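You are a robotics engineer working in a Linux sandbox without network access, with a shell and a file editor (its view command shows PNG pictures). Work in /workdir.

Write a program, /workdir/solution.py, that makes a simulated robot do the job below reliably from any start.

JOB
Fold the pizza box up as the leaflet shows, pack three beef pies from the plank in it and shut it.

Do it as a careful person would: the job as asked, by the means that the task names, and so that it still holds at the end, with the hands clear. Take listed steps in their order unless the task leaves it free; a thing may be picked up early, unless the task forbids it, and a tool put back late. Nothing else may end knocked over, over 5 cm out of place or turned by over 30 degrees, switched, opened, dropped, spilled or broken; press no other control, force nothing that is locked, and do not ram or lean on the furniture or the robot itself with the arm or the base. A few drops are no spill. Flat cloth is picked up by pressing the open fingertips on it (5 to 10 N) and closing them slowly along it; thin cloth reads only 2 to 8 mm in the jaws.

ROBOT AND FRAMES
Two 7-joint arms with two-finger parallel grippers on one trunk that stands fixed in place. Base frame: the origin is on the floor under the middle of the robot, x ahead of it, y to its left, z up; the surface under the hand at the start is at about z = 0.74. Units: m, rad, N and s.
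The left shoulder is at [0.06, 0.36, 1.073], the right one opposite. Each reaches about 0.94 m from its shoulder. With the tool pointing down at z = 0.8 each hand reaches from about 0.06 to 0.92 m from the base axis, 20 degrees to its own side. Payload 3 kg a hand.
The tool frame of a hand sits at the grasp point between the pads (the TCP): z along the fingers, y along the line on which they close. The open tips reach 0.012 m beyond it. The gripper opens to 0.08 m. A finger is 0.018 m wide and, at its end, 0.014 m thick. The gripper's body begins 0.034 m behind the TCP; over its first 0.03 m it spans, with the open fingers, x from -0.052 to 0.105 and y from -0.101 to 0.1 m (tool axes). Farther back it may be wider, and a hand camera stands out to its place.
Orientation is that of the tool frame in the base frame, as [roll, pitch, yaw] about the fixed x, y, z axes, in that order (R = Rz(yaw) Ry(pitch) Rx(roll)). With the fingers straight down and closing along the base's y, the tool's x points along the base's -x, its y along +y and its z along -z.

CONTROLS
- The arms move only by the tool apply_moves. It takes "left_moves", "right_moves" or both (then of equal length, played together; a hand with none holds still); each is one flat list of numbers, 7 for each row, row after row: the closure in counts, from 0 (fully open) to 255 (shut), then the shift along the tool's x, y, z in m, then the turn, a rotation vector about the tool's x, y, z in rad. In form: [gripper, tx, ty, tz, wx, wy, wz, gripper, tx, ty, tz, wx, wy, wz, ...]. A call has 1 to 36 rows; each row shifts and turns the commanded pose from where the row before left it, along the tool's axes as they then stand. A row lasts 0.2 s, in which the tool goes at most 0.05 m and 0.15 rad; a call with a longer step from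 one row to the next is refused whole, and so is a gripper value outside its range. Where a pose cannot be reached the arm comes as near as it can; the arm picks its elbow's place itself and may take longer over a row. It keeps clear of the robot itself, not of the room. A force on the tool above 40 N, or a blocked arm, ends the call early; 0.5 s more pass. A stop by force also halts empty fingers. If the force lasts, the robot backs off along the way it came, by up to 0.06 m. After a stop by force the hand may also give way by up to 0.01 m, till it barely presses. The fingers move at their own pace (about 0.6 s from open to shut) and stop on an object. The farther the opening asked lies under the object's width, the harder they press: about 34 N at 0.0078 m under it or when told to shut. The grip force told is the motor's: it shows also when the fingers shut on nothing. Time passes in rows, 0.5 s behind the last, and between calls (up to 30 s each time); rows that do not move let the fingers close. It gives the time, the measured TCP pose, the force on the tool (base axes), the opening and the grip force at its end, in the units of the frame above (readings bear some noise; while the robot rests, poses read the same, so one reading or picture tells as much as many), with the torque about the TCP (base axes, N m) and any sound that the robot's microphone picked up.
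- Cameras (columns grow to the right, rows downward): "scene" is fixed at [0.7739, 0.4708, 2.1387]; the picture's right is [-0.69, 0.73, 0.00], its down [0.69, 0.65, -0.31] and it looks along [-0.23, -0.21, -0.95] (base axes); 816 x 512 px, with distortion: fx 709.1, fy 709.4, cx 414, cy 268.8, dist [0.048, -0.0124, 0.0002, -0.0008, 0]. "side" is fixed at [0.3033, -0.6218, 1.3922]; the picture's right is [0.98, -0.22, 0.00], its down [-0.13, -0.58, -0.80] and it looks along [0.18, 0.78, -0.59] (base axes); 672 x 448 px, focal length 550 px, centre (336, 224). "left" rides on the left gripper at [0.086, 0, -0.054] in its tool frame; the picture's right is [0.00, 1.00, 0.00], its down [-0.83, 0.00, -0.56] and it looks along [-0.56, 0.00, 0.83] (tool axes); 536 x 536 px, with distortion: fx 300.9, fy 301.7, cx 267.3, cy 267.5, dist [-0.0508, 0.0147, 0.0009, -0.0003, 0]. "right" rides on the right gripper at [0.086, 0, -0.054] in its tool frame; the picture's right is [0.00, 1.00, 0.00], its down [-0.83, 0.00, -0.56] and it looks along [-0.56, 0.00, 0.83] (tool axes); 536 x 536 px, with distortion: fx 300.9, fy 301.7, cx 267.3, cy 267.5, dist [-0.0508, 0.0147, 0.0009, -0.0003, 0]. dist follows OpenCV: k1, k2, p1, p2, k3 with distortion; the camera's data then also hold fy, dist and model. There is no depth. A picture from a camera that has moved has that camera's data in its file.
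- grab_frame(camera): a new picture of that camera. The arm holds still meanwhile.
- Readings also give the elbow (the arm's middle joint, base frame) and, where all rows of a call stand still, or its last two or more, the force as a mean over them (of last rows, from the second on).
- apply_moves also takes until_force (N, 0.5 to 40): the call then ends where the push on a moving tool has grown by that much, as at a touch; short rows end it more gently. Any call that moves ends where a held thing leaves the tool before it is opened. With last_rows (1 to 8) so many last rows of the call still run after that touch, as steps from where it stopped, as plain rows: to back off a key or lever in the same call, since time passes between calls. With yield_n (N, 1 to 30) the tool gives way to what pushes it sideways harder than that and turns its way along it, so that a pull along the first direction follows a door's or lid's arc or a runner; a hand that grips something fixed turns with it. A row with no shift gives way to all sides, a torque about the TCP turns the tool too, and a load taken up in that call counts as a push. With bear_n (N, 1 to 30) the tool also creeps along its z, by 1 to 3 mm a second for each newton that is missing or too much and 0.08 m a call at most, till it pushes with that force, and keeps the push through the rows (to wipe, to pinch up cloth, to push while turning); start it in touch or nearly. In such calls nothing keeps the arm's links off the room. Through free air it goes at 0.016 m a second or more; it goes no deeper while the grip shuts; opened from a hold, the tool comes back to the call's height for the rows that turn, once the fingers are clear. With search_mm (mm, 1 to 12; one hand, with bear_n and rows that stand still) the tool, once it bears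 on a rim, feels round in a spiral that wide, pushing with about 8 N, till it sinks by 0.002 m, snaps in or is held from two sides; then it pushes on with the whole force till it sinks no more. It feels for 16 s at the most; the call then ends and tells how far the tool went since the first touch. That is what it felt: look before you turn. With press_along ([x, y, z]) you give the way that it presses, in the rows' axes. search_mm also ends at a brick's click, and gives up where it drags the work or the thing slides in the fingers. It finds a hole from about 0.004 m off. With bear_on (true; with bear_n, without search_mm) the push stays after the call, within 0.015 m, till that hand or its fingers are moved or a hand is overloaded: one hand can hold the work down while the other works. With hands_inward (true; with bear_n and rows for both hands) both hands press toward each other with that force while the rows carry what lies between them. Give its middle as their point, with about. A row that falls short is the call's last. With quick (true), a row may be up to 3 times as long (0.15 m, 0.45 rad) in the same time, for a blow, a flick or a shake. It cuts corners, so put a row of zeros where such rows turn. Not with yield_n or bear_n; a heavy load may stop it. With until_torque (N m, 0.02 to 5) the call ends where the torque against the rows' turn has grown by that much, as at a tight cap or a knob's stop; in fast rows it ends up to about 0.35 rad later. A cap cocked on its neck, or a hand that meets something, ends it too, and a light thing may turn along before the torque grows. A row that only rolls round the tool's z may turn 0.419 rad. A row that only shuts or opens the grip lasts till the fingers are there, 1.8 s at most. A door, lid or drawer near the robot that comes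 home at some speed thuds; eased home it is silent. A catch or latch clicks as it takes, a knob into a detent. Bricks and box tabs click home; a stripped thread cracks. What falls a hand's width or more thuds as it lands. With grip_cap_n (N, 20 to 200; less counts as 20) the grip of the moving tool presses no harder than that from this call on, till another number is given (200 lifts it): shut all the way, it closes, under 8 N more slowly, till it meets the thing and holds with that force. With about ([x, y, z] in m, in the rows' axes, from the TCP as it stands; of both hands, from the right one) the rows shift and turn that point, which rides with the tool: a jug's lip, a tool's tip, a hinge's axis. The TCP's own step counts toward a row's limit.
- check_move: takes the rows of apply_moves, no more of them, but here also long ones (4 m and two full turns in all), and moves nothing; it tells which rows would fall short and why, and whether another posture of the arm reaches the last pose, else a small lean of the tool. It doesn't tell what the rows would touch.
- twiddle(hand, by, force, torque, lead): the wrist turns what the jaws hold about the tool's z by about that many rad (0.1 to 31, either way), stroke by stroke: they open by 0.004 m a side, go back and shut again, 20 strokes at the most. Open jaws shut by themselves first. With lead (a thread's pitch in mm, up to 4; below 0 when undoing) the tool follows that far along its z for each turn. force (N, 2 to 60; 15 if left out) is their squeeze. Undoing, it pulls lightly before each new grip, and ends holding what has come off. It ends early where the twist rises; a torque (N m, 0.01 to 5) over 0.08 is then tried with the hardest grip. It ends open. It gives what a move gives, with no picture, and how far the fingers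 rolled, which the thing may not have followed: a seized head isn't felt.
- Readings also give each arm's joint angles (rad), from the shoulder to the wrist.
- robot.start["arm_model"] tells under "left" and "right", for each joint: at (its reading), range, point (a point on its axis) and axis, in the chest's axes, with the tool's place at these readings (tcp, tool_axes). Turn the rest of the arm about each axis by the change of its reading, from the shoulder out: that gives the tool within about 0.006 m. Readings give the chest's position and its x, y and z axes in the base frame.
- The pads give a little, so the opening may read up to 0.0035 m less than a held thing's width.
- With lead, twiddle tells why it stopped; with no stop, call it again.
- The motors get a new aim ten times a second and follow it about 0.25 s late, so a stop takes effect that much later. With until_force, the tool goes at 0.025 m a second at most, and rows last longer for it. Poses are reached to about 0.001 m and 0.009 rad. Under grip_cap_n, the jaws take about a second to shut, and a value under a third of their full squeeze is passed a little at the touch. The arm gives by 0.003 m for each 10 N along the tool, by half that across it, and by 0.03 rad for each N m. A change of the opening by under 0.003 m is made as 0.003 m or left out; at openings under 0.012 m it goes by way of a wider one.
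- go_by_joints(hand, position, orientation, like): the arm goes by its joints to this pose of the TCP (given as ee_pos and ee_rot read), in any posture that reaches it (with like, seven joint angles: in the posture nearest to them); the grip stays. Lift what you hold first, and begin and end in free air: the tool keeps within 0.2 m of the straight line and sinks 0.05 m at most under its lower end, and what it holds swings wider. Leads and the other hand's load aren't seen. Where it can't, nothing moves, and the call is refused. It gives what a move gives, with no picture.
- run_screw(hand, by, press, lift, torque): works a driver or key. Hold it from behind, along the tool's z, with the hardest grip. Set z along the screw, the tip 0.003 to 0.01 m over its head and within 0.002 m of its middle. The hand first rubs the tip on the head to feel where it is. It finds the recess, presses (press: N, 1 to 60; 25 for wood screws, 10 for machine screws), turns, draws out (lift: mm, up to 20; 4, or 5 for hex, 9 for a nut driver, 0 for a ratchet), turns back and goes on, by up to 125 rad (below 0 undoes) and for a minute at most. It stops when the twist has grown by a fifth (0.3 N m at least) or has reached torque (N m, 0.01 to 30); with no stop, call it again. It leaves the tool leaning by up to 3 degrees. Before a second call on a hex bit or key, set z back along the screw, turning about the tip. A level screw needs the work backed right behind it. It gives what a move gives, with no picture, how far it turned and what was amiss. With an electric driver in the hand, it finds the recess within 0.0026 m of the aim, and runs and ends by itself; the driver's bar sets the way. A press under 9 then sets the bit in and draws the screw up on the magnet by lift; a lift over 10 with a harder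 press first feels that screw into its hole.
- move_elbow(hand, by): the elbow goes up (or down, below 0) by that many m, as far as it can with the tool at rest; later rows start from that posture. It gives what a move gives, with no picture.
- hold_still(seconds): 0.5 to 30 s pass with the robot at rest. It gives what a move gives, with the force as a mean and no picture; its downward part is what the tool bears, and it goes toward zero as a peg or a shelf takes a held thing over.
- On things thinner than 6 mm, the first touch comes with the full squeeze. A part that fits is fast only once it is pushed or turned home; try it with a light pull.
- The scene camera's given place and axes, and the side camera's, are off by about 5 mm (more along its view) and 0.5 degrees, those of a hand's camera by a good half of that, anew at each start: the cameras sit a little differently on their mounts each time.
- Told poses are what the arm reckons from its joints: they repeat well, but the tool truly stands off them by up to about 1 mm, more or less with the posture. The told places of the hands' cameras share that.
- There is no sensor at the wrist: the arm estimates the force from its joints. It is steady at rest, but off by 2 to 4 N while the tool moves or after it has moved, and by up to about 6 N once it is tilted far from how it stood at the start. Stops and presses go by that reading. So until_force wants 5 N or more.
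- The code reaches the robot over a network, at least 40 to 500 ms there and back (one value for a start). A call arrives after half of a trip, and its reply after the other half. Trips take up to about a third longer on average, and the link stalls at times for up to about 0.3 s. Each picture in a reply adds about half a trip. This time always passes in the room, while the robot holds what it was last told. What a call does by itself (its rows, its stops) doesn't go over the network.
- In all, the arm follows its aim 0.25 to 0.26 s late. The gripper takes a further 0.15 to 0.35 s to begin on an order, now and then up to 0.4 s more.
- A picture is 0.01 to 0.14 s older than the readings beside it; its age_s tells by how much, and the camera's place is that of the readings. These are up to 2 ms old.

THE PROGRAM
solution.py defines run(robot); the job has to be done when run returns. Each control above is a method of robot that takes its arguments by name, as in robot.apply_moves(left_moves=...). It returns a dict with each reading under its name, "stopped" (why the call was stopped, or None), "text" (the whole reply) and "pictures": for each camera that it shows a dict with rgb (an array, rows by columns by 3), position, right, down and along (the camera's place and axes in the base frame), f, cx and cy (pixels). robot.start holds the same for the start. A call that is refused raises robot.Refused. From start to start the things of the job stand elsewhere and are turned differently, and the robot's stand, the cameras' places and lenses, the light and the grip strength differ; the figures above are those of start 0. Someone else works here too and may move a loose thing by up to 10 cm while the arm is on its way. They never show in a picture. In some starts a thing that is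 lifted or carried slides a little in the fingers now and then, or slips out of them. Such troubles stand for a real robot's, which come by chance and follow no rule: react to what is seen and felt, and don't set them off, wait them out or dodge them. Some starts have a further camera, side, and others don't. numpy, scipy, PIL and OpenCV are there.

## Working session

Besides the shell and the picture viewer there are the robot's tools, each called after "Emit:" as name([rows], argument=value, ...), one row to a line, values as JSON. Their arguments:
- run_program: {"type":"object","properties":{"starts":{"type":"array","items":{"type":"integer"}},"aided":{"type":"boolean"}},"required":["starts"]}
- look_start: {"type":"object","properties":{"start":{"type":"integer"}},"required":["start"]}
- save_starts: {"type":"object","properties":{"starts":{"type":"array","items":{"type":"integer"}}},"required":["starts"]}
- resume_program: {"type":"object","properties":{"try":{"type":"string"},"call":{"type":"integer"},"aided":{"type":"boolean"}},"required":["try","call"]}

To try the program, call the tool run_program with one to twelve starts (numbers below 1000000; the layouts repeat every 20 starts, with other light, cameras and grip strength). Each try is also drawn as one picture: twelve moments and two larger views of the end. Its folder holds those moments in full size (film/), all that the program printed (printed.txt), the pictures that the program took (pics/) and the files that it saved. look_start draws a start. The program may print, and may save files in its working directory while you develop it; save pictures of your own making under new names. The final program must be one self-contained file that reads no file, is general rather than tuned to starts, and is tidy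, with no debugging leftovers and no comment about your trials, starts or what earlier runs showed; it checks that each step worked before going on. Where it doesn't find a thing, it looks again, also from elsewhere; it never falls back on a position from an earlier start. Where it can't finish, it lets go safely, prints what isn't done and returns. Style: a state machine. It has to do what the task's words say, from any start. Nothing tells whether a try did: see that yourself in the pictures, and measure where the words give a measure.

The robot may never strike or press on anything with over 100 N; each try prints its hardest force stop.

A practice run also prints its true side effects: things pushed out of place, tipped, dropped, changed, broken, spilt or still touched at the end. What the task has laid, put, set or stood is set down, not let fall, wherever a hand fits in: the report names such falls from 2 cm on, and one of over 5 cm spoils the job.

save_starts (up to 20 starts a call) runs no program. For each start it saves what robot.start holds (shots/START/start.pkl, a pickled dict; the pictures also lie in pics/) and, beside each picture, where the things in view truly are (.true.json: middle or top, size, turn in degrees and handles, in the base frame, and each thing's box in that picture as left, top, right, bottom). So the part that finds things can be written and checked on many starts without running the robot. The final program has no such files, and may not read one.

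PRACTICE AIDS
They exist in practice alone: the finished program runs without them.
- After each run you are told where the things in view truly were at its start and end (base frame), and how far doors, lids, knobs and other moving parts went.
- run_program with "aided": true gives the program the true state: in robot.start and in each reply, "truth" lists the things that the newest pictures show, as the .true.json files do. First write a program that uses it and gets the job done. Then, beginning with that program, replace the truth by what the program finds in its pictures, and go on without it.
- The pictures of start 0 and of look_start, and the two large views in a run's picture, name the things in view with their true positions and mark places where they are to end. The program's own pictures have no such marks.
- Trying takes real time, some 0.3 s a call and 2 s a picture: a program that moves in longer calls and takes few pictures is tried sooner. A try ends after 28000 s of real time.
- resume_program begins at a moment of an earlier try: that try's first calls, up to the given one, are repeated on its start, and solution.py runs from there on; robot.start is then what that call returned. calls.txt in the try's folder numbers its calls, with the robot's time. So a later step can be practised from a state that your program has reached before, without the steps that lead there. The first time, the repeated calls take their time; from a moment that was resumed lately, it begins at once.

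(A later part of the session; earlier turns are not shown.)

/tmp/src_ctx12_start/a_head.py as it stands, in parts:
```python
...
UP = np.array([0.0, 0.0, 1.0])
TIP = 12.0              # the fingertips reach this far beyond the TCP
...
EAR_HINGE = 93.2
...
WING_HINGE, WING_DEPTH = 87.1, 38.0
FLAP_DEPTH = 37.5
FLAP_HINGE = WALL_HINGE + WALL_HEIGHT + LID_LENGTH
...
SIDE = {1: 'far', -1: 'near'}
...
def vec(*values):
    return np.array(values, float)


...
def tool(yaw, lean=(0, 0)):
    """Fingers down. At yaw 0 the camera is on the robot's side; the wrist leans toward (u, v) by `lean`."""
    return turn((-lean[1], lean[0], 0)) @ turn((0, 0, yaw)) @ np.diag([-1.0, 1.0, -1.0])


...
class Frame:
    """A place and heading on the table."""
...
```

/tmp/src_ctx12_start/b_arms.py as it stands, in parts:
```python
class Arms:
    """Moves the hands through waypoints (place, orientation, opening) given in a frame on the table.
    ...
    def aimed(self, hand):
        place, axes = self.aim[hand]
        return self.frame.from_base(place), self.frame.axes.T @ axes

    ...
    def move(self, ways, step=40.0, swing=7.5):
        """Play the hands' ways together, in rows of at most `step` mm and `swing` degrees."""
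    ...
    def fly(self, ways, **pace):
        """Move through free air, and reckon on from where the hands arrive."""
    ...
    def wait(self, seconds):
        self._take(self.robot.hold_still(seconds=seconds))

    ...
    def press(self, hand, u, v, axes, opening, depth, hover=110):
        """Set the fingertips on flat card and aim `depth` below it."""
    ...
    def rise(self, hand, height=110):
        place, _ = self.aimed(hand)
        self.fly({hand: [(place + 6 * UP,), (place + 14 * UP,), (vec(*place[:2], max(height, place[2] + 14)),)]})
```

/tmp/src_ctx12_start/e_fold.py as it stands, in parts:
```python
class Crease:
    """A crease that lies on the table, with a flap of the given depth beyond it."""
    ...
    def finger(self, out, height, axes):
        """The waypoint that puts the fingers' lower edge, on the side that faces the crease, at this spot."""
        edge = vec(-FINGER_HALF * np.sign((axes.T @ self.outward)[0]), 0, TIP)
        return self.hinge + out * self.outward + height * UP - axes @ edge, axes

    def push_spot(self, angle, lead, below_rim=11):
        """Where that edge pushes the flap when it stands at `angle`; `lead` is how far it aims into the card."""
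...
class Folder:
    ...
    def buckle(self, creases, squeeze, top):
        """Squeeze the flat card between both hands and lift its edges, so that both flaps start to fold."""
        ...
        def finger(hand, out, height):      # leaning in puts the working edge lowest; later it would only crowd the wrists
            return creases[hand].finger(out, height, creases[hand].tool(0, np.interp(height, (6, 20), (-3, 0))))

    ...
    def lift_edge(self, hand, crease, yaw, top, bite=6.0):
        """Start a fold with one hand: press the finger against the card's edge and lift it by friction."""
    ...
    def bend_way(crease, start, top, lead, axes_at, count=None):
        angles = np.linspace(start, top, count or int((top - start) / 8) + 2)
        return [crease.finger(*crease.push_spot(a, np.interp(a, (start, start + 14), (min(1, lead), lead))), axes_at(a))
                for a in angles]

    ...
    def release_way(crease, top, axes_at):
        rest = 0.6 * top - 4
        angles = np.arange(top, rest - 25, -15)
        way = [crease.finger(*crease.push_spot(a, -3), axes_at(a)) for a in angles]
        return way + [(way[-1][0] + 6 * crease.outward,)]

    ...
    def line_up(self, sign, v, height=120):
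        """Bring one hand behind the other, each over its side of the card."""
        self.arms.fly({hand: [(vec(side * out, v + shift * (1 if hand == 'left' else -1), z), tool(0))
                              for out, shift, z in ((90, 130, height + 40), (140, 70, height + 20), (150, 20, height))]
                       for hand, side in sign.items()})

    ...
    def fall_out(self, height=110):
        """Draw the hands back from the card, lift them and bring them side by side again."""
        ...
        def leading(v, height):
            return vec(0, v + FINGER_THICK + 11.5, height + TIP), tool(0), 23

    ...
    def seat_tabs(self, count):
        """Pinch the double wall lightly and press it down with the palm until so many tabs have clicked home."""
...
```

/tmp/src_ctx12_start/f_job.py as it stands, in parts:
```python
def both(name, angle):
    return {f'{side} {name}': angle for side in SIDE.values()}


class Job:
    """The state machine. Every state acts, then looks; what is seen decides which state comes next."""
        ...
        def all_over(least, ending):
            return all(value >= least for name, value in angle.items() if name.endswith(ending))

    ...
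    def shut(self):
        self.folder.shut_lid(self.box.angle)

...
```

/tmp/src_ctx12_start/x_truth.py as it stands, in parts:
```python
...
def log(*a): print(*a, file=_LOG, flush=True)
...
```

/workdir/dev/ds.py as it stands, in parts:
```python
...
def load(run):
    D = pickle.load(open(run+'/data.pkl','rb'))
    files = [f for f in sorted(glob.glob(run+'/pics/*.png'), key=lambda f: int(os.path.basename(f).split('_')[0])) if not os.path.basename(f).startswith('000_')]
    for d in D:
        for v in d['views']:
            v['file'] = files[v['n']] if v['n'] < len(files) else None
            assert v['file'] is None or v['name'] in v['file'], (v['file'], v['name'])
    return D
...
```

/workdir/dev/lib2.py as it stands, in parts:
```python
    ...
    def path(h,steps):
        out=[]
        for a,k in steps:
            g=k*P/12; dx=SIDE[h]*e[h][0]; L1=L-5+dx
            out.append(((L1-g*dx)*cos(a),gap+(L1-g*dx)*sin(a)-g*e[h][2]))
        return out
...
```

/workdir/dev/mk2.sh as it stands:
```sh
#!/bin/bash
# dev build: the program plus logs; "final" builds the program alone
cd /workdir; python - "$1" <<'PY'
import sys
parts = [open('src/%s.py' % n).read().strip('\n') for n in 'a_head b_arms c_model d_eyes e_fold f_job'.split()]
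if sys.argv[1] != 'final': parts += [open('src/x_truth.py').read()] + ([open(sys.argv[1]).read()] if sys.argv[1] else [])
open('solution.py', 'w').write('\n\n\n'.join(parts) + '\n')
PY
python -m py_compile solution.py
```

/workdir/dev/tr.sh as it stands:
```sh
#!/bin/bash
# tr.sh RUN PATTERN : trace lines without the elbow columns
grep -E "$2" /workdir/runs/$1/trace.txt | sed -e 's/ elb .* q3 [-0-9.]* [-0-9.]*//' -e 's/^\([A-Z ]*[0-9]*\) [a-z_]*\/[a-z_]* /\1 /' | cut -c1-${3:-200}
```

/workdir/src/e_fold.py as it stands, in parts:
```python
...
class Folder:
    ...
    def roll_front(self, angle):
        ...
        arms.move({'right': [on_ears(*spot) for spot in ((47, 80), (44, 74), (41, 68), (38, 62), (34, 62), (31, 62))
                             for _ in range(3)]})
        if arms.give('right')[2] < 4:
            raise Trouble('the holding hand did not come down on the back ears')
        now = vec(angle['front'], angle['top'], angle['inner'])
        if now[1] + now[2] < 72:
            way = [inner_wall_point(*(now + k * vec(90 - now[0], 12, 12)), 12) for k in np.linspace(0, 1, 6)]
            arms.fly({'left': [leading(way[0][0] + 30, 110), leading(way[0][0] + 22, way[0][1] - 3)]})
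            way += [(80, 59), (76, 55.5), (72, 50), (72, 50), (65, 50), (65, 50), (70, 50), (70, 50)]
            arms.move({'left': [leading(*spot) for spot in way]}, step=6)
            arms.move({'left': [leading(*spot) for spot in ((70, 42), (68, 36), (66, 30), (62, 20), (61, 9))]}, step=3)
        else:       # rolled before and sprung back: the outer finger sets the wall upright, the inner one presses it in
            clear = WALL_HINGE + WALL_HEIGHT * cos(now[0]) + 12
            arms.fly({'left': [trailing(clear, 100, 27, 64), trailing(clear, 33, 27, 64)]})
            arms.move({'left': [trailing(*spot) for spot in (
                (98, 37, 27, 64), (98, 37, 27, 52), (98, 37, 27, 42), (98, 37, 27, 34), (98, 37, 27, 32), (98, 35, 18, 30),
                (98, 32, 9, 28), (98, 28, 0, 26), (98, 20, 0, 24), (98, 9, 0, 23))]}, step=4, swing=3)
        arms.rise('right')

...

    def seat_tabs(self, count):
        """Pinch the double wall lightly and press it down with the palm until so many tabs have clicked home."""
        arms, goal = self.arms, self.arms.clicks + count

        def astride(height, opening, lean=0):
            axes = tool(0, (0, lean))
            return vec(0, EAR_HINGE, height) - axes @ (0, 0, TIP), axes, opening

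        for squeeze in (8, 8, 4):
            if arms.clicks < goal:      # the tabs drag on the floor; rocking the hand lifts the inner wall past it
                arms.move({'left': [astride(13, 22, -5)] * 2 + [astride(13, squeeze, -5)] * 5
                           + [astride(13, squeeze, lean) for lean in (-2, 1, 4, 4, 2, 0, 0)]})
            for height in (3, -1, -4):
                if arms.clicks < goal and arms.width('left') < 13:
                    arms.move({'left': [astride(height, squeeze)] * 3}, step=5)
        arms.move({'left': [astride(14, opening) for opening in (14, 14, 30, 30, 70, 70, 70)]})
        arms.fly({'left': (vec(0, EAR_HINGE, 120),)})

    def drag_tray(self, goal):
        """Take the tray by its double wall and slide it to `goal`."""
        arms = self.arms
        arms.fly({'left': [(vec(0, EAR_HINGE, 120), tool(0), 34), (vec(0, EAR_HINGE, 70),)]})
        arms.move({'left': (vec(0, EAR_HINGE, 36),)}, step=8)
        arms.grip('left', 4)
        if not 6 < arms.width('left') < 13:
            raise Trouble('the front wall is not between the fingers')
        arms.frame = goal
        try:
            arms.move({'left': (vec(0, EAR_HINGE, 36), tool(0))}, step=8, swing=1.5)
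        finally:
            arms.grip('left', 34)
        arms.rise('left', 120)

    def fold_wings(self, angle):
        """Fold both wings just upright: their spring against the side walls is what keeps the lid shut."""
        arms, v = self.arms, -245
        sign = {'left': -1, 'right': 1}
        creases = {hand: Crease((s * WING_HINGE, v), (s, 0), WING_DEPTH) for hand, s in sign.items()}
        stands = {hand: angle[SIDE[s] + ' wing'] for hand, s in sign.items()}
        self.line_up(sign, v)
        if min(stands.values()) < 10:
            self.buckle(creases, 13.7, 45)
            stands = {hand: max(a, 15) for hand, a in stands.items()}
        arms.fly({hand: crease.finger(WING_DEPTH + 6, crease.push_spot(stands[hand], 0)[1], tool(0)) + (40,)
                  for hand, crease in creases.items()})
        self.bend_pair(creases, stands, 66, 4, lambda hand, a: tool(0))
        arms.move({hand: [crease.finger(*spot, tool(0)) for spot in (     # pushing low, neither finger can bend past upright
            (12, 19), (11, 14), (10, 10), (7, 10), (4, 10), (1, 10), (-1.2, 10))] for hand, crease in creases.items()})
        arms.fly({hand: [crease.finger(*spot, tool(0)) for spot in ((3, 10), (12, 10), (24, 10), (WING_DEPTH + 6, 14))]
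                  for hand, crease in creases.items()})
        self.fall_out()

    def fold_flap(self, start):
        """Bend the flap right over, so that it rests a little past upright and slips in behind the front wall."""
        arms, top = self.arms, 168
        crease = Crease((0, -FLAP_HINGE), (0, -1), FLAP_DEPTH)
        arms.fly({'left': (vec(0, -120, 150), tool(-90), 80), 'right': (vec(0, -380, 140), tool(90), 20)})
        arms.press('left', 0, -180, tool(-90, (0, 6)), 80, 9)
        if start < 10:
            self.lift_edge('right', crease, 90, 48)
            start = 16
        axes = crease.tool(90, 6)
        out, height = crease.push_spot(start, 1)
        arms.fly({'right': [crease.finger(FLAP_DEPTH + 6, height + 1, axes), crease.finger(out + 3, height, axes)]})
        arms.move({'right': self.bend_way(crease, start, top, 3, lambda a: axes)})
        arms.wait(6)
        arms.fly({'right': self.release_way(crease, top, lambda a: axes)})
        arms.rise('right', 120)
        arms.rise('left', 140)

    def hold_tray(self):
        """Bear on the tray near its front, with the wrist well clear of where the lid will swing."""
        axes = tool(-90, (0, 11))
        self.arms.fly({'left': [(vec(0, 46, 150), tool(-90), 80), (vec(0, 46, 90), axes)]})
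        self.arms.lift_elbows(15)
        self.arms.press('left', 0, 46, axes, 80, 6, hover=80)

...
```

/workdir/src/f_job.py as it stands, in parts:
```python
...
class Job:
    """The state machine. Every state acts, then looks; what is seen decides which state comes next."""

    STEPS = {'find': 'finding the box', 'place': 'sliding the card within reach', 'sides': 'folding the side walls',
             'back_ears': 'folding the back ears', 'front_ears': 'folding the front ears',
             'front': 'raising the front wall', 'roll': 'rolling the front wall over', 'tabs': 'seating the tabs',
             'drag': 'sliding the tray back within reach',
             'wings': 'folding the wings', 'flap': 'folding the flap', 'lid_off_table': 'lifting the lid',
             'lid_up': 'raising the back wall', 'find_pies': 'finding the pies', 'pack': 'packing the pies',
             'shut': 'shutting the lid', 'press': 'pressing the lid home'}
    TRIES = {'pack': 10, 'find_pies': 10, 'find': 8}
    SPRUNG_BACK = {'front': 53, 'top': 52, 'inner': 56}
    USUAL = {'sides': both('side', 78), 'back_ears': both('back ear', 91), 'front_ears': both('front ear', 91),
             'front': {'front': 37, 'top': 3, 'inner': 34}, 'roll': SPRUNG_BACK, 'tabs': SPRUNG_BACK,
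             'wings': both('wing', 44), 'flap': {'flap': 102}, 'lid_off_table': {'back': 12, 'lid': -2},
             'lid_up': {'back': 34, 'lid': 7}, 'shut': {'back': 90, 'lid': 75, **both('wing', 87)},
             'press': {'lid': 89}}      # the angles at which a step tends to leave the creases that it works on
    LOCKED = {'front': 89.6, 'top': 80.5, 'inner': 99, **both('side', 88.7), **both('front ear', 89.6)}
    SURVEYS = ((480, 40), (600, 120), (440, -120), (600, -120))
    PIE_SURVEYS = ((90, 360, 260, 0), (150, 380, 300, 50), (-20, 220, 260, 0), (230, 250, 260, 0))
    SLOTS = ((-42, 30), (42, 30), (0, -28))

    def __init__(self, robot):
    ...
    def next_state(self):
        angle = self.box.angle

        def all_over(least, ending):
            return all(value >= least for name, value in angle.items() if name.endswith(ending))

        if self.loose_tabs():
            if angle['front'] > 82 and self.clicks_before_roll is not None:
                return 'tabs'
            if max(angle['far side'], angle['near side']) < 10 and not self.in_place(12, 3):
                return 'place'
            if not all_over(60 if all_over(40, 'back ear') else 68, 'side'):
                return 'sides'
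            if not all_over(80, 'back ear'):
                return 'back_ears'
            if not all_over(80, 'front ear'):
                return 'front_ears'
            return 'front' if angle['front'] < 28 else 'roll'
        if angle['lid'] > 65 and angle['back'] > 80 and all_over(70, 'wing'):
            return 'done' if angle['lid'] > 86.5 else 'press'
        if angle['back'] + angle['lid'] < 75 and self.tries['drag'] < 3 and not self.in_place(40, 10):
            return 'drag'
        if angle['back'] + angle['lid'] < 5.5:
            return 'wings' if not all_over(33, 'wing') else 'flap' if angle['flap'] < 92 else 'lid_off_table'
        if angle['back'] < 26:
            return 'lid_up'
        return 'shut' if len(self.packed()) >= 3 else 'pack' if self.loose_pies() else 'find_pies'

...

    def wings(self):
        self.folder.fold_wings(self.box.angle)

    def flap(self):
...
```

Emit:
resume_program(try="094_start30", call=128, aided=true)

```text
start 30: the program ran to its end; ended at 365 s after 29 calls; force stops 0; side effects: none; picture: runs/098_start30/film.png
truly, at the start (base frame, m): pizza box middle [0.606, 0.196, 0.741], turned 171.0 degrees; beef pie middle [0.68, 0.505, 0.766], turned -94.0 degrees; pizza box inside top [0.606, 0.194, 0.743], turned 171.0 degrees; beef pie middle [0.581, 0.499, 0.766], turned -54.0 degrees; beef pie middle [0.484, 0.517, 0.766], turned -14.0 degrees; pizza box back wall middle [0.588, 0.077, 0.741], turned to -0.0 degrees (shut 90.0, open 0.0); pizza box right back ear middle [0.474, 0.095, 0.741], turned to 0.0 degrees (shut 90.0, open 0.0); pizza box right side middle [0.492, 0.214, 0.741], turned to 0.0 degrees (shut 90.0, open 0.0); pizza box left back ear middle [0.702, 0.06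, 0.741], turned to 0.0 degrees (shut 90.0, open 0.0); pizza box lid middle [0.57, -0.037, 0.741], turned to 0.0 degrees (shut 90.0, open 0.0); plank middle [0.581, 0.505, 0.746], turned 86.0 degrees; pizza box left side middle [0.72, 0.178, 0.741], turned to 0.0 degrees (shut 90.0, open 0.0); pizza box right front ear middle [0.511, 0.335, 0.741], turned to -0.0 degrees (shut 90.0, open 0.0); pizza box right lid wing middle [0.465, -0.024, 0.741], turned to 0.0 degrees (shut 90.0, open 0.0); pizza box left lid wing middle [0.674, -0.057, 0.741], turned to 0.0 degrees (shut 90.0, open 0.0); pizza box front wall middle [0.625, 0.315, 0.741], turned to -0.0 degrees (shut 90.0, open 0.0)
truly, at the end (base frame, m): pizza box middle [0.499, -0.02, 0.741], turned 180.0 degrees; beef pie middle [0.68, 0.505, 0.766], turned -94.0 degrees; pizza box inside top [0.499, -0.022, 0.743], turned 180.0 degrees; beef pie middle [0.581, 0.499, 0.766], turned -54.0 degrees; beef pie middle [0.484, 0.517, 0.766], turned -14.0 degrees; pizza box wall top middle [0.499, 0.073, 0.79], turned to 79.4 degrees (shut 90.0, open 0.0); pizza box inner wall middle [0.499, 0.069, 0.767], turned to 99.6 degrees (shut 90.0, open 0.0); pizza box front wall middle [0.499, 0.076, 0.766], turned to 89.5 degrees (shut 90.0, open 0.0); pizza box left back ear middle [0.563, -0.113, 0.766], turned to 91.0 degrees (shut 90.0, open 0.0); pizza box right back ear middle [0.433, -0.113, 0.766], turned to 90.8 degrees (shut 90.0, open 0.0); pizza box right front ear middle [0.436, 0.073, 0.766], turned to 89.6 degrees (shut 90.0, open 0.0); pizza box left front ear middle [0.562, 0.073, 0.766], turned to 89.6 degrees (shut 90.0, open 0.0); pizza box back wall middle [0.498, -0.141, 0.741], turned to 0.0 degrees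 (shut 90.0, open 0.0); pizza box left side middle [0.591, -0.021, 0.766], turned to 88.8 degrees (shut 90.0, open 0.0); pizza box right side middle [0.407, -0.02, 0.766], turned to 88.7 degrees (shut 90.0, open 0.0); pizza box lid middle [0.498, -0.257, 0.741], turned to -0.0 degrees (shut 90.0, open 0.0)
truly, parts that move: pizza box back wall turns from 90 (shut) to 0 (open) degrees: -0 at the start, -0.4 to 1.8 on the way, 0 at the end; pizza box right back ear turns from 90 (shut) to 0 (open) degrees: 0 at the start, 0 to 98.5 on the way, 90.8 at the end; pizza box right side turns from 90 (shut) to 0 (open) degrees: 0 at the start, 0 to 89.3 on the way, 88.7 at the end; pizza box left back ear turns from 90 (shut) to 0 (open) degrees: 0 at the start, 0 to 98.3 on the way, 91 at the end; pizza box lid turns from 90 (shut) to 0 (open) degrees: 0 at the start, -0.2 to 0.2 on the way, -0 at the end; pizza box left side turns from 90 (shut) to 0 (open) degrees: 0 at the start, 0 to 88.8 on the way, 88.8 at the end; pizza box right front ear turns from 90 (shut) to 0 (open) degrees: -0 at the start, -0 to 92 on the way, 89.6 at the end; pizza box right lid wing turns from 90 (shut) to 0 (open) degrees: 0 at the start, 0 to 0 on the way, 0 at the end
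```

```bash
cd /workdir; dev/tr.sh 098_start30 "roll"; tail -1 runs/098_start30/log.txt
```

```text
310 l[-0 215 140] e[-0.1 0 -0.4] F[1 -1 -2] w23 g0 r[-1 -93 136] e[-0.5 -0.1 -1.1] F[-3 -1 0] w80 g0 
311 r[-0 -94 66] e[-0.1 -1 0 ] F[-2 1 0] w80 g0 
316 r[1 -91 52] e[1.4 2 9.5] F[-7 -0 22] w59 g0 fBe=95 nBe=95 fS=86 nS=89
317 l[0 193 54] e[0.3 -0.1 0.5] F[1 -1 -1] w23 g0 
324 l[0 94 65] e[0.4 -1.4 3.2] F[-0 -1 8] w23 g1 top=52 inner=53 front=88 fBe=97 nBe=97
329 l[-0 86 22] e[-0.3 -0.1 0.6] F[0 1 3] w22 g2 inner=90 top=75 nFe=90 fS=88
330 l[-0 86 19] e[-0.1 -0.1 3.6] F[-1 2 10] w22 g3 
331 l[-0 86 18] e[-0.1 -0.3 6.9] F[-4 4 18] w22 g5 inner=84 top=81
333 l[-0 86 18] e[-0 -0.4 9.5] F[-6 5 24] w22 g5 inner=80 top=84
338 l[0 85 18] e[0.2 -0.6 9.5] F[-5 5 24] w22 g5 
339 l[-1 86 24] e[-0.6 -0.5 -1.4] F[1 -1 -2] w21 g2 inner=83 top=83 back=2
346 l[0 94 24] e[0.3 0.7 -0.7] F[1 -1 -1] w9 g19 front=90 inner=111 top=69 back=-0
348 l[0 93 21] e[0.1 -0.7 5.8] F[-4 2 13] w9 g18 
350 l[1 93 20] e[0.7 -0.5 8.5] F[-4 3 20] w9 g18 inner=107 top=73
351 l[1 92 18] e[0.9 -1 10.4] F[-4 5 24] w9 g18 inner=103 top=78
356 l[0 94 24] e[0.3 0.6 -0.9] F[1 -0 -1] w9 g15 inner=106 top=74
357 l[1 93 21] e[1.1 0 6.3] F[-2 2 16] w9 g15 
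359 l[1 92 18] e[1.5 -0.8 7.1] F[-1 1 17] w9 g14 inner=101 top=79
360 l[2 92 18] e[1.6 -0.8 10 ] F[-2 3 23] w9 g14 
363 l[0 93 25] e[0.1 0.2 -0.7] F[1 -1 -1] w70 g0 inner=100
364 l[-1 93 119] e[-0.6 0.2 -1.2] F[0 -0 -1] w70 g0 
clicks 2
```

```bash
cd /workdir; tail -26 runs/097_start30/calls.txt | cut -c1-140; python - <<'EOF'
import json,glob
f=sorted(glob.glob('/workdir/runs/094_start36/pics/*.true.json'))
print(len(f))
import pickle
D=pickle.load(open('/workdir/runs/094_start36/data.pkl','rb'))
for d in D:
    if d['tag']=='roll':
        seen=set()
        for v in d['views']:
            for t in v['truth']:
                if t['name'] not in seen and any(k in t['name'] for k in ('inner','top','front wall','tab','slot')): seen.add(t['name']); print(t)
EOF
```

```text
138 317.3 s apply_moves
139 321.9 s apply_moves
140 324.0 s apply_moves
141 325.4 s apply_moves
142 327.1 s apply_moves
143 329.5 s apply_moves
144 330.9 s apply_moves
145 332.4 s apply_moves
146 335.2 s hold_still
147 336.9 s apply_moves
148 339.3 s apply_moves
149 341.8 s apply_moves
150 346.4 s apply_moves
151 348.1 s apply_moves
152 349.5 s apply_moves
153 351.0 s apply_moves
154 355.8 s apply_moves
155 357.4 s apply_moves
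156 358.9 s apply_moves
157 360.3 s apply_moves
158 369.2 s apply_moves
159 370.8 s apply_moves
160 372.3 s apply_moves
161 373.7 s apply_moves
162 376.2 s apply_moves
163 377.6 s apply_moves
0
{'name': 'pizza box wall top', 'centre': [0.437, 0.077, 0.79], 'moves': 'turns', 'axis': [1.0, 0.01, 0.0], 'pivot': [0.437, 0.081, 0.789], 'now': 80.8, 'shut_open': [90.0, 0.0]}
{'name': 'pizza box inner wall', 'centre': [0.437, 0.073, 0.767], 'handles': [[0.437, 0.073, 0.751]], 'moves': 'turns', 'axis': [1.0, 0.01, 0.0], 'pivot': [0.437, 0.074, 0.791], 'now': 98.2, 'shut_open': [90.0, 0.0]}
{'name': 'pizza box front wall', 'centre': [0.437, 0.081, 0.766], 'moves': 'turns', 'axis': [1.0, 0.01, 0.0], 'pivot': [0.437, 0.08, 0.741], 'now': 89.5, 'shut_open': [90.0, 0.0]}
```

```bash
cd /workdir; cat > /tmp/x3.py <<'EOF'
def run(robot):
    arms = Arms(robot); arms.frame = Frame(499.5, -19.5, -0.2); arms.opening['left'] = 23
    def astride(height, opening, lean=0):
        axes = tool(0, (0, lean))
        return vec(0, EAR_HINGE, height) - axes @ (0, 0, TIP), axes, opening
    for w in (17, 13, 10):
        arms.move({'left': [astride(13, w)] * 6})
        for h in (3, -1, -5):
            arms.move({'left': [astride(h, w)] * 3}, step=5)
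        log(w, 'clicks', arms.clicks)
        if arms.clicks >= 2: break
    arms.move({'left': [astride(13, 30)] * 5})
EOF
dev/mk2.sh /tmp/x3.py
```

```text
(no output)
```

Emit:
resume_program(try="097_start30", call=149, aided=true)

```text
start 30: the program ran to its end; ended at 369 s after 15 calls; force stops 0; side effects: none; picture: runs/099_start30/film.png
truly, at the start (base frame, m): pizza box middle [0.606, 0.196, 0.741], turned 171.0 degrees; beef pie middle [0.68, 0.505, 0.766], turned -94.0 degrees; pizza box inside top [0.606, 0.194, 0.743], turned 171.0 degrees; beef pie middle [0.581, 0.499, 0.766], turned -54.0 degrees; beef pie middle [0.484, 0.517, 0.766], turned -14.0 degrees; pizza box back wall middle [0.588, 0.077, 0.741], turned to -0.0 degrees (shut 90.0, open 0.0); pizza box right back ear middle [0.474, 0.095, 0.741], turned to 0.0 degrees (shut 90.0, open 0.0); pizza box right side middle [0.492, 0.214, 0.741], turned to 0.0 degrees (shut 90.0, open 0.0); pizza box left back ear middle [0.702, 0.06, 0.741], turned to 0.0 degrees (shut 90.0, open 0.0); pizza box lid middle [0.57, -0.037, 0.741], turned to 0.0 degrees (shut 90.0, open 0.0); plank middle [0.581, 0.505, 0.746], turned 86.0 degrees; pizza box left side middle [0.72, 0.178, 0.741], turned to 0.0 degrees (shut 90.0, open 0.0); pizza box right front ear middle [0.511, 0.335, 0.741], turned to -0.0 degrees (shut 90.0, open 0.0); pizza box right lid wing middle [0.465, -0.024, 0.741], turned to 0.0 degrees (shut 90.0, open 0.0); pizza box left lid wing middle [0.674, -0.057, 0.741], turned to 0.0 degrees (shut 90.0, open 0.0); pizza box front wall middle [0.625, 0.315, 0.741], turned to -0.0 degrees (shut 90.0, open 0.0)
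truly, at the end (base frame, m): pizza box middle [0.5, -0.019, 0.741], turned -180.0 degrees; beef pie middle [0.68, 0.505, 0.766], turned -94.0 degrees; pizza box inside top [0.5, -0.021, 0.743], turned -180.0 degrees; beef pie middle [0.581, 0.499, 0.766], turned -54.0 degrees; beef pie middle [0.484, 0.517, 0.766], turned -14.0 degrees; pizza box inner wall middle [0.5, 0.071, 0.767], turned to 96.7 degrees (shut 90.0, open 0.0); pizza box front wall middle [0.5, 0.078, 0.766], turned to 89.5 degrees (shut 90.0, open 0.0); pizza box wall top middle [0.5, 0.074, 0.79], turned to 82.3 degrees (shut 90.0, open 0.0); pizza box right front ear middle [0.437, 0.074, 0.766], turned to 89.6 degrees (shut 90.0, open 0.0); pizza box left front ear middle [0.562, 0.074, 0.766], turned to 89.6 degrees (shut 90.0, open 0.0); pizza box right back ear middle [0.435, -0.112, 0.766], turned to 90.9 degrees (shut 90.0, open 0.0); pizza box left back ear middle [0.565, -0.112, 0.766], turned to 91.1 degrees (shut 90.0, open 0.0); pizza box back wall middle [0.5, -0.14, 0.742], turned to 0.1 degrees (shut 90.0, open 0.0); pizza box right side middle [0.408, -0.019, 0.766], turned to 88.9 degrees (shut 90.0, open 0.0); pizza box left side middle [0.592, -0.019, 0.766], turned to 88.9 degrees (shut 90.0, open 0.0); pizza box lid middle [0.5, -0.255, 0.742], turned to -0.1 degrees (shut 90.0, open 0.0)
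truly, parts that move: pizza box back wall turns from 90 (shut) to 0 (open) degrees: -0 at the start, -0.5 to 0.7 on the way, 0.1 at the end; pizza box right back ear turns from 90 (shut) to 0 (open) degrees: 0 at the start, 0 to 97 on the way, 90.9 at the end; pizza box right side turns from 90 (shut) to 0 (open) degrees: 0 at the start, 0 to 88.9 on the way, 88.9 at the end; pizza box left back ear turns from 90 (shut) to 0 (open) degrees: 0 at the start, 0 to 97.3 on the way, 91.1 at the end; pizza box lid turns from 90 (shut) to 0 (open) degrees: 0 at the start, -0.2 to 0.6 on the way, -0.1 at the end; pizza box left side turns from 90 (shut) to 0 (open) degrees: 0 at the start, 0 to 88.9 on the way, 88.9 at the end; pizza box right front ear turns from 90 (shut) to 0 (open) degrees: -0 at the start, -0 to 97.3 on the way, 89.6 at the end; pizza box right lid wing turns from 90 (shut) to 0 (open) degrees: 0 at the start, 0 to 0 on the way, 0 at the end
```

```bash
cd /workdir; dev/tr.sh 099_start30 "."; cat runs/099_start30/log.txt
```

```text
344 l[1 93 24] e[0.7 -0.4 -0.7] F[-0 -0 -1] w17 g2 front=90 inner=116 top=52 nFe=90 fFe=90 nBe=91 fBe=92 nS=88 fS=88
346 l[1 93 20] e[1.1 -0.6 5.5] F[-3 2 12] w18 g3 inner=115 top=54
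348 l[1 92 20] e[1.3 -1 9 ] F[-6 4 21] w18 g5 inner=110 top=58
350 l[2 93 19] e[1.6 -0.5 12.2] F[-8 7 29] w18 g8 inner=103 top=67
352 l[-0 93 25] e[-0 -0.2 0.3] F[0 -0 -2] w12 g2 inner=114 top=61
352 l[-0 93 25] e[-0 -0.2 0.3] F[0 -0 -2] w12 g2 
354 l[1 93 20] e[0.8 -0.4 4.9] F[-3 1 11] w13 g2 
356 l[1 92 19] e[0.8 -0.9 8.3] F[-5 2 18] w13 g4 inner=108 top=67
357 l[1 92 19] e[1 -1.1 12 ] F[-7 4 28] w13 g5 inner=105 top=70
361 l[0 93 25] e[0.3 -0.5 -0.2] F[1 0 -1] w14 g2 inner=112 top=61
361 l[0 93 25] e[0.3 -0.5 -0.2] F[1 0 -1] w14 g2 
363 l[1 92 19] e[1 -1.1 4.4] F[1 1 10] w13 g1 top=66
365 l[1 91 18] e[1.1 -1.9 6.9] F[-1 -0 16] w10 g2 inner=99 top=80
367 l[2 91 18] e[1.6 -2.4 10.6] F[-4 -0 24] w10 g1 inner=97 top=82
369 l[-1 93 25] e[-0.5 -0.6 -0.4] F[0 -1 -1] w30 g0 
17 clicks 0
13 clicks 0
  NOTE t=365 heard: click, click
10 clicks 2
```

```bash
cd /workdir; python - <<'EOF'
import sys; sys.path.insert(0,'dev'); from ed import *
sub(E, """            way += [(80, 59), (76, 55.5), (72, 50), (72, 50), (65, 50), (65, 50), (70, 50), (70, 50)]
            arms.move({'left': [leading(*spot) for spot in way]}, step=6)
            arms.move({'left': [leading(*spot) for spot in ((70, 42), (68, 36), (66, 30), (62, 20), (61, 9))]}, step=3)
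""", """            arms.move({'left': [leading(*spot) for spot in way]}, step=6)
            arms.move({'left': [leading(*spot) for spot in ((80, 59), (76, 56), (72, 52), (65, 51), (70, 51), (70, 51))]}, step=2)
            arms.move({'left': [leading(*spot) for spot in ((70, 42), (68, 36), (66, 30), (62, 20), (61, 9))]}, step=3)
""")
cut(E, "    def seat_tabs(self, count):", "    def drag_tray", '''    def seat_tabs(self, count):
        """Bear on the double wall with the palm and close the fingers on it, until so many tabs have clicked home.

        The pinch has to stay light: a hard one pushes the tabs past their slots and takes up the palm's force.
        """
        arms, goal = self.arms, self.arms.clicks + count

        def astride(height, opening, lean=0):
            axes = tool(0, (0, lean))
            return vec(0, EAR_HINGE, height) - axes @ (0, 0, TIP), axes, opening

        for squeeze in (10, 10, 8):
            if arms.clicks < goal:      # the tabs drag on the floor; rocking the hand lifts the inner wall past it
                arms.move({'left': [astride(13, 22, -5)] * 2 + [astride(13, 14, -5)] * 5
                           + [astride(13, 14, lean) for lean in (-2, 1, 4, 4, 2, 0, 0)]})
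                arms.move({'left': [astride(0, 14)] * 2 + [astride(0, squeeze)] * 8}, step=4)
            if arms.clicks < goal:
                arms.move({'left': [astride(-4, squeeze)] * 6})
        arms.move({'left': [astride(14, opening) for opening in (14, 14, 30, 30, 70, 70, 70)]})
        arms.fly({'left': (vec(0, EAR_HINGE, 120),)})

''')
cut(E, "    def fold_wings(self, angle):", "    def hold_tray", '''    def hold_lid(self):
        self.arms.fly({'left': (vec(0, -120, 150), tool(-90), 80), 'right': (vec(0, -340, 140), tool(90))})
        self.arms.press('left', 0, -180, tool(-90, (0, 6)), 80, 9)

    def start_wings(self):
        sign, v = {'left': -1, 'right': 1}, -245
        self.line_up(sign, v)
        self.buckle({hand: Crease((s * WING_HINGE, v), (s, 0), WING_DEPTH) for hand, s in sign.items()}, 13.7, 45)
        self.fall_out()

    def fold_wings(self, stands):
        """Fold the wings just upright: their spring against the side walls is what keeps the lid shut."""
        arms, top, axes = self.arms, 90, tool(90, (0, -6))
        self.hold_lid()
        for side, start in stands.items():
            crease = Crease((side * WING_HINGE, -292), (side, 0), WING_DEPTH)

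            def pad(out, height):       # one finger's pad pushes; the other finger stays clear over the lid
                return crease.hinge + (out - 40) * crease.outward + max(height, 6) * UP - axes @ (0, 0, TIP), axes, 80

            height = crease.push_spot(start, 0)[1]
            arms.fly({'right': [pad(WING_DEPTH + 8, 60), pad(WING_DEPTH + 8, height)]})
            arms.move({'right': [pad(*crease.push_spot(a, 3)) for a in np.linspace(start + 5, top, 14)]})
            arms.fly({'right': [pad(*crease.push_spot(a, -3)) for a in np.linspace(top, 35, 5)] + [pad(WING_DEPTH + 8, 60)]})
        arms.rise('right', 120)
        arms.rise('left', 140)

    def fold_flap(self, start):
        """Bend the flap right over, so that it rests a little past upright and slips in behind the front wall."""
        arms, top = self.arms, 168
        crease = Crease((0, -FLAP_HINGE), (0, -1), FLAP_DEPTH)
        self.hold_lid()
        if start < 10:
            self.lift_edge('right', crease, 90, 48)
            start = 16
        axes = crease.tool(90, 6)
        out, height = crease.push_spot(start, 1)
        if arms.aimed('right')[0][2] > 100:
            arms.fly({'right': crease.finger(FLAP_DEPTH + 6, 100, axes) + (20,)})
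        arms.fly({'right': [crease.finger(FLAP_DEPTH + 6, height + 1, axes), crease.finger(out + 3, height, axes)]})
        arms.move({'right': self.bend_way(crease, start, top, 3, lambda a: axes)})
        arms.wait(6)
        arms.fly({'right': self.release_way(crease, top, lambda a: axes)})
        arms.rise('right', 120)
        arms.rise('left', 140)

''')
sub(F, """    def wings(self):
        self.folder.fold_wings(self.box.angle)
""", """    def start_wings(self):
        self.folder.start_wings()

    def wings(self):
        stands = {s: self.box.angle[f'{SIDE[s]} wing'] for s in SIDE}
        self.folder.fold_wings({s: angle for s, angle in stands.items() if angle < 35})
""")
sub(F, """            return 'wings' if not all_over(33, 'wing') else 'flap' if angle['flap'] < 92 else 'lid_off_table'
""", """            if not all_over(35, 'wing'):
                return 'wings' if all_over(9, 'wing') else 'start_wings'
            return 'flap' if angle['flap'] < 92 else 'lid_off_table'
""")
sub(F, """             'drag': 'sliding the tray back within reach',
""", """             'drag': 'sliding the tray back within reach', 'start_wings': 'lifting the wings',
""")
sub(F, """             'wings': both('wing', 44), """, """             'start_wings': both('wing', 15), 'wings': both('wing', 44),
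             """)
EOF
grep -n "roll\|wings" runs/094_start42/log.txt | head -4;  python dev/rs.py 094_start42 front:0
```

```text
10:roll          t=322 box 501 -17 0.3 front=90 top=80 inner=99 fS=89 fFe=90 nS=89 nFe=90
11:wings         t=354 box 518 -16 -0.1 fW=69 nW=31
13:wings         t=375 box 526 -16 -0.3 nW=27
15:wings         t=397 box 534 -15 -0.3 nW=29
call 131 [501. -18.   0.  34.   5.  34.   0.   0.   0.  77.   2.  97.  90.  76.
   0.  97.  91.]
```

```bash
cd /workdir; python - <<'EOF'
import sys; sys.path.insert(0,'dev'); from ed import *
sub(E, """'right': (vec(0, -340, 140), tool(90))})
        self.arms.press""", """'right': (vec(0, -380, 140), tool(90), 20)})
        self.arms.press""")
sub(E, """        if arms.aimed('right')[0][2] > 100:
            arms.fly({'right': crease.finger(FLAP_DEPTH + 6, 100, axes) + (20,)})
""", "")
EOF
cat > /tmp/x4.py <<'EOF'
def _stop(s): raise SystemExit
Job.flap = _stop
MAX_TROUBLES = 2
EOF
python dev/rs.py 094_start42 front:0 /tmp/x4.py
```

```text
call 131 [501. -18.   0.  34.   5.  34.   0.   0.   0.  77.   2.  97.  90.  76.
   0.  97.  91.]
```

Emit:
resume_program(try="094_start42", call=131, aided=true)

```text
start 42: the program ran to its end; ended at 557 s after 123 calls; force stops 0; side effects: none; picture: runs/100_start42/film.png
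truly, at the start (base frame, m): pizza box middle [0.652, 0.174, 0.741], turned 174.0 degrees; beef pie middle [0.641, 0.607, 0.766], turned 166.0 degrees; pizza box inside top [0.652, 0.172, 0.743], turned 174.0 degrees; beef pie middle [0.544, 0.626, 0.766], turned 126.0 degrees; beef pie middle [0.446, 0.621, 0.766], turned 86.0 degrees; pizza box right back ear middle [0.524, 0.067, 0.741], turned to 0.0 degrees (shut 90.0, open 0.0); pizza box right lid wing middle [0.52, -0.052, 0.741], turned to 0.0 degrees (shut 90.0, open 0.0); pizza box right side middle [0.537, 0.187, 0.741], turned to 0.0 degrees (shut 90.0, open 0.0); pizza box back wall middle [0.639, 0.054, 0.741], turned to -0.0 degrees (shut 90.0, open 0.0); pizza box lid middle [0.626, -0.061, 0.741], turned to 0.0 degrees (shut 90.0, open 0.0); pizza box right front ear middle [0.551, 0.309, 0.741], turned to -0.0 degrees (shut 90.0, open 0.0); pizza box lid flap middle [0.613, -0.171, 0.741], turned to 0.0 degrees (shut 90.0, open 0.0); plank middle [0.544, 0.62, 0.746], turned -94.0 degrees; pizza box left back ear middle [0.753, 0.042, 0.741], turned to 0.0 degrees (shut 90.0, open 0.0); pizza box left lid wing middle [0.73, -0.076, 0.741], turned to 0.0 degrees (shut 90.0, open 0.0); pizza box front wall middle [0.666, 0.294, 0.741], turned to -0.0 degrees (shut 90.0, open 0.0)
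truly, at the end (base frame, m): pizza box middle [0.497, -0.005, 0.742], turned -178.0 degrees; beef pie middle [0.641, 0.607, 0.766], turned 166.0 degrees; pizza box inside top [0.497, -0.007, 0.743], turned -178.0 degrees; beef pie middle [0.544, 0.626, 0.766], turned 126.0 degrees; beef pie middle [0.446, 0.621, 0.766], turned 86.0 degrees; pizza box wall top middle [0.493, 0.088, 0.79], turned to 81.5 degrees (shut 90.0, open 0.0); pizza box inner wall middle [0.493, 0.084, 0.767], turned to 97.5 degrees (shut 90.0, open 0.0); pizza box front wall middle [0.493, 0.091, 0.766], turned to 89.5 degrees (shut 90.0, open 0.0); pizza box left front ear middle [0.556, 0.09, 0.766], turned to 89.6 degrees (shut 90.0, open 0.0); pizza box right front ear middle [0.431, 0.085, 0.766], turned to 89.6 degrees (shut 90.0, open 0.0); pizza box lid middle [0.506, -0.242, 0.741], turned to 0.0 degrees (shut 90.0, open 0.0); pizza box left side middle [0.589, -0.002, 0.766], turned to 88.8 degrees (shut 90.0, open 0.0); pizza box right side middle [0.405, -0.009, 0.766], turned to 88.8 degrees (shut 90.0, open 0.0); pizza box right lid wing middle [0.406, -0.249, 0.754], turned to 42.7 degrees (shut 90.0, open 0.0); pizza box left lid wing middle [0.608, -0.241, 0.754], turned to 40.8 degrees (shut 90.0, open 0.0); pizza box back wall middle [0.502, -0.126, 0.742], turned to -0.0 degrees (shut 90.0, open 0.0)
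truly, parts that move: pizza box right back ear turns from 90 (shut) to 0 (open) degrees: 0 at the start, 0 to 157.3 on the way, 90.7 at the end; pizza box right lid wing turns from 90 (shut) to 0 (open) degrees: 0 at the start, 0 to 87.6 on the way, 42.7 at the end; pizza box right side turns from 90 (shut) to 0 (open) degrees: 0 at the start, 0 to 134.1 on the way, 88.8 at the end; pizza box back wall turns from 90 (shut) to 0 (open) degrees: -0 at the start, -1.4 to 1.6 on the way, -0 at the end; pizza box lid turns from 90 (shut) to 0 (open) degrees: 0 at the start, -0.5 to 0.3 on the way, 0 at the end; pizza box right front ear turns from 90 (shut) to 0 (open) degrees: -0 at the start, -0 to 157.1 on the way, 89.6 at the end; pizza box lid flap turns from 90 (shut) to 0 (open) degrees: 0 at the start, 0 to 0.2 on the way, 0.2 at the end; pizza box left back ear turns from 90 (shut) to 0 (open) degrees: 0 at the start, -5.1 to 156.4 on the way, 89.9 at the end
```

```bash
cd /workdir; dev/tr.sh 100_start42 "roll|wings" | grep -v "^[0-9]* r\[.*w[5-8][0-9] g0 $"; cat runs/100_start42/log.txt
```

```text
290 l[-1 215 140] e[-1 -0.1 0.1] F[-1 -1 0] w23 g0 r[1 -93 136] e[1 -0.2 -1.4] F[0 -0 1] w80 g0 
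296 r[1 -92 51] e[0.5 1.5 7.8] F[-3 -0 20] w56 g0 fBe=93 nBe=94 fS=90 nS=92
298 l[-0 193 53] e[-0 -0.5 0.1] F[-1 -1 -0] w23 g0 
302 l[0 111 75] e[0.3 1.4 0.4] F[-1 7 4] w22 g0 top=12 inner=42 front=91
306 l[2 94 67] e[1.9 -1.6 4.3] F[1 -0 10] w24 g1 top=44 inner=50 fBe=95
311 l[0 85 23] e[0.1 -1.4 2.3] F[-1 -3 6] w24 g5 inner=64 front=89 top=96 nFe=90 nBe=95
313 r[-0 -92 110] e[-0.2 0.8 -0.1] F[-0 0 -0] w62 g0 nBe=91 fBe=90 nS=90
318 l[0 93 26] e[0.5 -0.2 0.6] F[0 -0 1] w14 g3 inner=102 top=71 fS=88 nS=88
318 l[0 93 26] e[0.5 -0.2 0.6] F[0 -0 1] w14 g3 
322 l[1 93 19] e[1 0 7.2] F[-4 3 18] w12 g5 inner=107
324 l[1 93 19] e[1.1 -0.1 11.2] F[-7 6 27] w12 g5 
329 l[0 93 25] e[0.3 -0.4 0.3] F[-1 -0 -1] w14 g0 top=70
329 l[0 93 25] e[0.3 -0.4 0.3] F[-1 -0 -1] w14 g0 
332 l[1 93 19] e[0.6 -0.6 7 ] F[-3 3 18] w12 g2 
334 l[1 93 19] e[0.8 -0.7 10.9] F[-6 5 27] w12 g3 
338 l[1 93 26] e[0.7 0.2 0.7] F[0 -1 0] w14 g3 inner=101 top=72
342 l[1 93 19] e[1 0.1 7 ] F[-2 2 18] w14 g19 
344 l[1 93 19] e[1.3 0 10.9] F[-4 6 25] w14 g19 
346 l[0 94 25] e[0.4 0.3 -0.8] F[-1 -0 -0] w70 g0 
347 l[-0 93 120] e[-0 0.2 -0.3] F[-0 -1 -0] w70 g0 
407 l[-1 214 139] e[-0.6 -0.8 -1.1] F[-0 -1 1] w23 g0 r[1 -94 137] e[1.5 -1 0 ] F[-1 -0 1] w80 g0 
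412 r[1 -92 51] e[1 1.4 8.3] F[-5 -1 20] w59 g0 fS=92 nS=92 nFe=89
414 l[0 115 59] e[0.2 0.1 1.2] F[1 0 1] w64 g0 
421 l[0 87 21] e[0.1 0.5 0.1] F[-1 -2 2] w24 g1 front=88 inner=95 top=70 fFe=90 fBe=95 nBe=96
423 r[-0 -93 110] e[-0.1 0 0.2] F[0 1 1] w62 g0 inner=93 nBe=91 fBe=90 nS=89 fS=89
428 l[-0 94 26] e[-0.1 0.3 0.5] F[0 -0 -1] w14 g0 inner=108
428 l[-0 94 26] e[-0.1 0.3 0.5] F[0 -0 -1] w14 g0 
432 l[1 93 19] e[0.9 -0.5 6.8] F[-5 3 17] w12 g5 
434 l[1 92 19] e[1.1 -0.8 10.8] F[-8 4 27] w13 g6 
439 l[0 94 26] e[0.1 0.5 0.7] F[-1 0 1] w14 g0 top=72
439 l[0 94 26] e[0.1 0.5 0.7] F[-1 0 1] w14 g0 
442 l[1 92 18] e[1 -1 6] F[-4 2 16] w12 g4 inner=98 top=82
444 l[-0 93 26] e[-0.2 0 -0.1] F[0 0 -1] w71 g0 
446 l[-0 93 120] e[-0.3 0.1 -0.1] F[0 -0 -0] w71 g0 
462 l[-150 -225 121] e[-0.3 -0.5 0.6] F[1 1 1] w80 g0 r[149 -266 121] e[-0.6 -1.1 1 ] F[0 -0 -1] w80 g0 
468 l[-136 -246 15] e[-7.5 -0.6 -2 ] F[-16 2 -0] w40 g1 r[135 -245 18] e[6.2 -0.2 2.9] F[15 -1 -0] w40 g1 
472 l[-140 -245 25] e[1.9 0.3 0.5] F[-1 -1 -0] w40 g0 r[142 -244 25] e[-0.1 0.6 0.5] F[-1 0 1] w40 g0 nW=16 fW=15
474 l[-75 -114 139] e[1.4 1.2 -0.8] F[-1 -1 -1] w40 g0 r[74 -374 140] e[-1.9 1.4 0.1] F[-1 0 -0] w40 g0 
488 l[-0 -120 150] e[-0.1 -0.4 0.3] F[0 0 0] w80 g0 r[-0 -379 140] e[-0.2 0.8 0.4] F[-0 0 -0] w20 g0 
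498 r[47 -293 42] e[1.9 0.5 1.9] F[4 0 2] w80 g0 fW=84
500 r[92 -293 72] e[-0.7 0 0.6] F[-1 -0 -0] w80 g0 fW=41
506 r[-47 -292 40] e[-1.5 1.2 -0 ] F[-6 0 2] w80 g0 nW=78
508 r[-93 -292 72] e[0.1 1.7 -0.4] F[0 1 -0] w80 g0 nW=38
511 l[ 0 -179 140] e[0.4 0.6 -0.3] F[0 -0 0] w80 g0 
530 l[ 1 -120 149] e[0.9 0.1 -1.1] F[1 0 0] w80 g0 r[-0 -379 140] e[-0.4 0.6 -0.2] F[-1 1 -0] w20 g0 
539 r[-46 -293 40] e[-0.8 -0.2 -0 ] F[-5 -0 0] w80 g0 nW=88
541 r[-93 -294 72] e[0.4 -0.9 -0.2] F[-0 0 -0] w80 g0 nW=43
544 l[-0 -180 141] e[-0 0 1.3] F[-1 -0 0] w80 g0 
find          t=285 box 501 -18 0.1 front=34 top=5 inner=33 fS=77 fW=2 fFe=97 fBe=90 nS=76 nFe=97 nBe=91
roll          t=357 box 501 -13 0.2 front=95 top=126 inner=60 fS=89 nS=89 !TRUE [ 0.4  2.  -0. ] top=71 inner=102
tabs          t=402 box 499 -8 0.1 front=52 top=52 inner=58 fS=82 nS=81 !TRUE [ 0.2 -0.4 -0. ] nFe=86
  NOTE t=442 heard: click, click
roll          t=456 box 501 -7 0.1 front=90 top=80 inner=99 fS=89 fFe=90 nS=89 nFe=90
start_wings   t=482 box 501 -7 0.2 fW=18 nW=15
wings         t=522 box 498 -6 1.8 fW=39 nW=34
wings         t=554 box 497 -6 2.2 nW=40
```

```bash
cd /workdir; grep -E " 31[0-9]\.[0-9] s" runs/100_start42/calls.txt; cat > /tmp/x3.py <<'EOF'
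def run(robot):
    arms = Arms(robot); arms.opening['left'] = 23
    arms.frame = Frame(501, -18, 0.1) if robot.start['time'] < 330 else Frame(499.5, -19.5, -0.2)
    def astride(height, opening, lean=0):
        axes = tool(0, (0, lean))
        return vec(0, EAR_HINGE, height) - axes @ (0, 0, TIP), axes, opening
    for w in (9, 9, 8):
        arms.move({'left': [astride(13, 22, -5)] * 2 + [astride(13, w, -5)] * 5})
        arms.move({'left': [astride(13, w, lean) for lean in (-2, 1, 4, 4, 2, 0, 0)]})
        for h in (3, 0, -4):
            if arms.clicks < 2: arms.move({'left': [astride(h, w)] * 3}, step=5)
        if arms.clicks < 2: arms.move({'left': [astride(-4, w+3.2)] * 6}, step=5)
        log(w, 'clicks', arms.clicks)
        if arms.clicks >= 2: break
    arms.move({'left': [astride(13, 30)] * 5})
EOF
dev/mk2.sh /tmp/x3.py
```

```text
144 311.1 s apply_moves
145 313.3 s apply_moves
146 316.5 s apply_moves
147 318.0 s apply_moves
```

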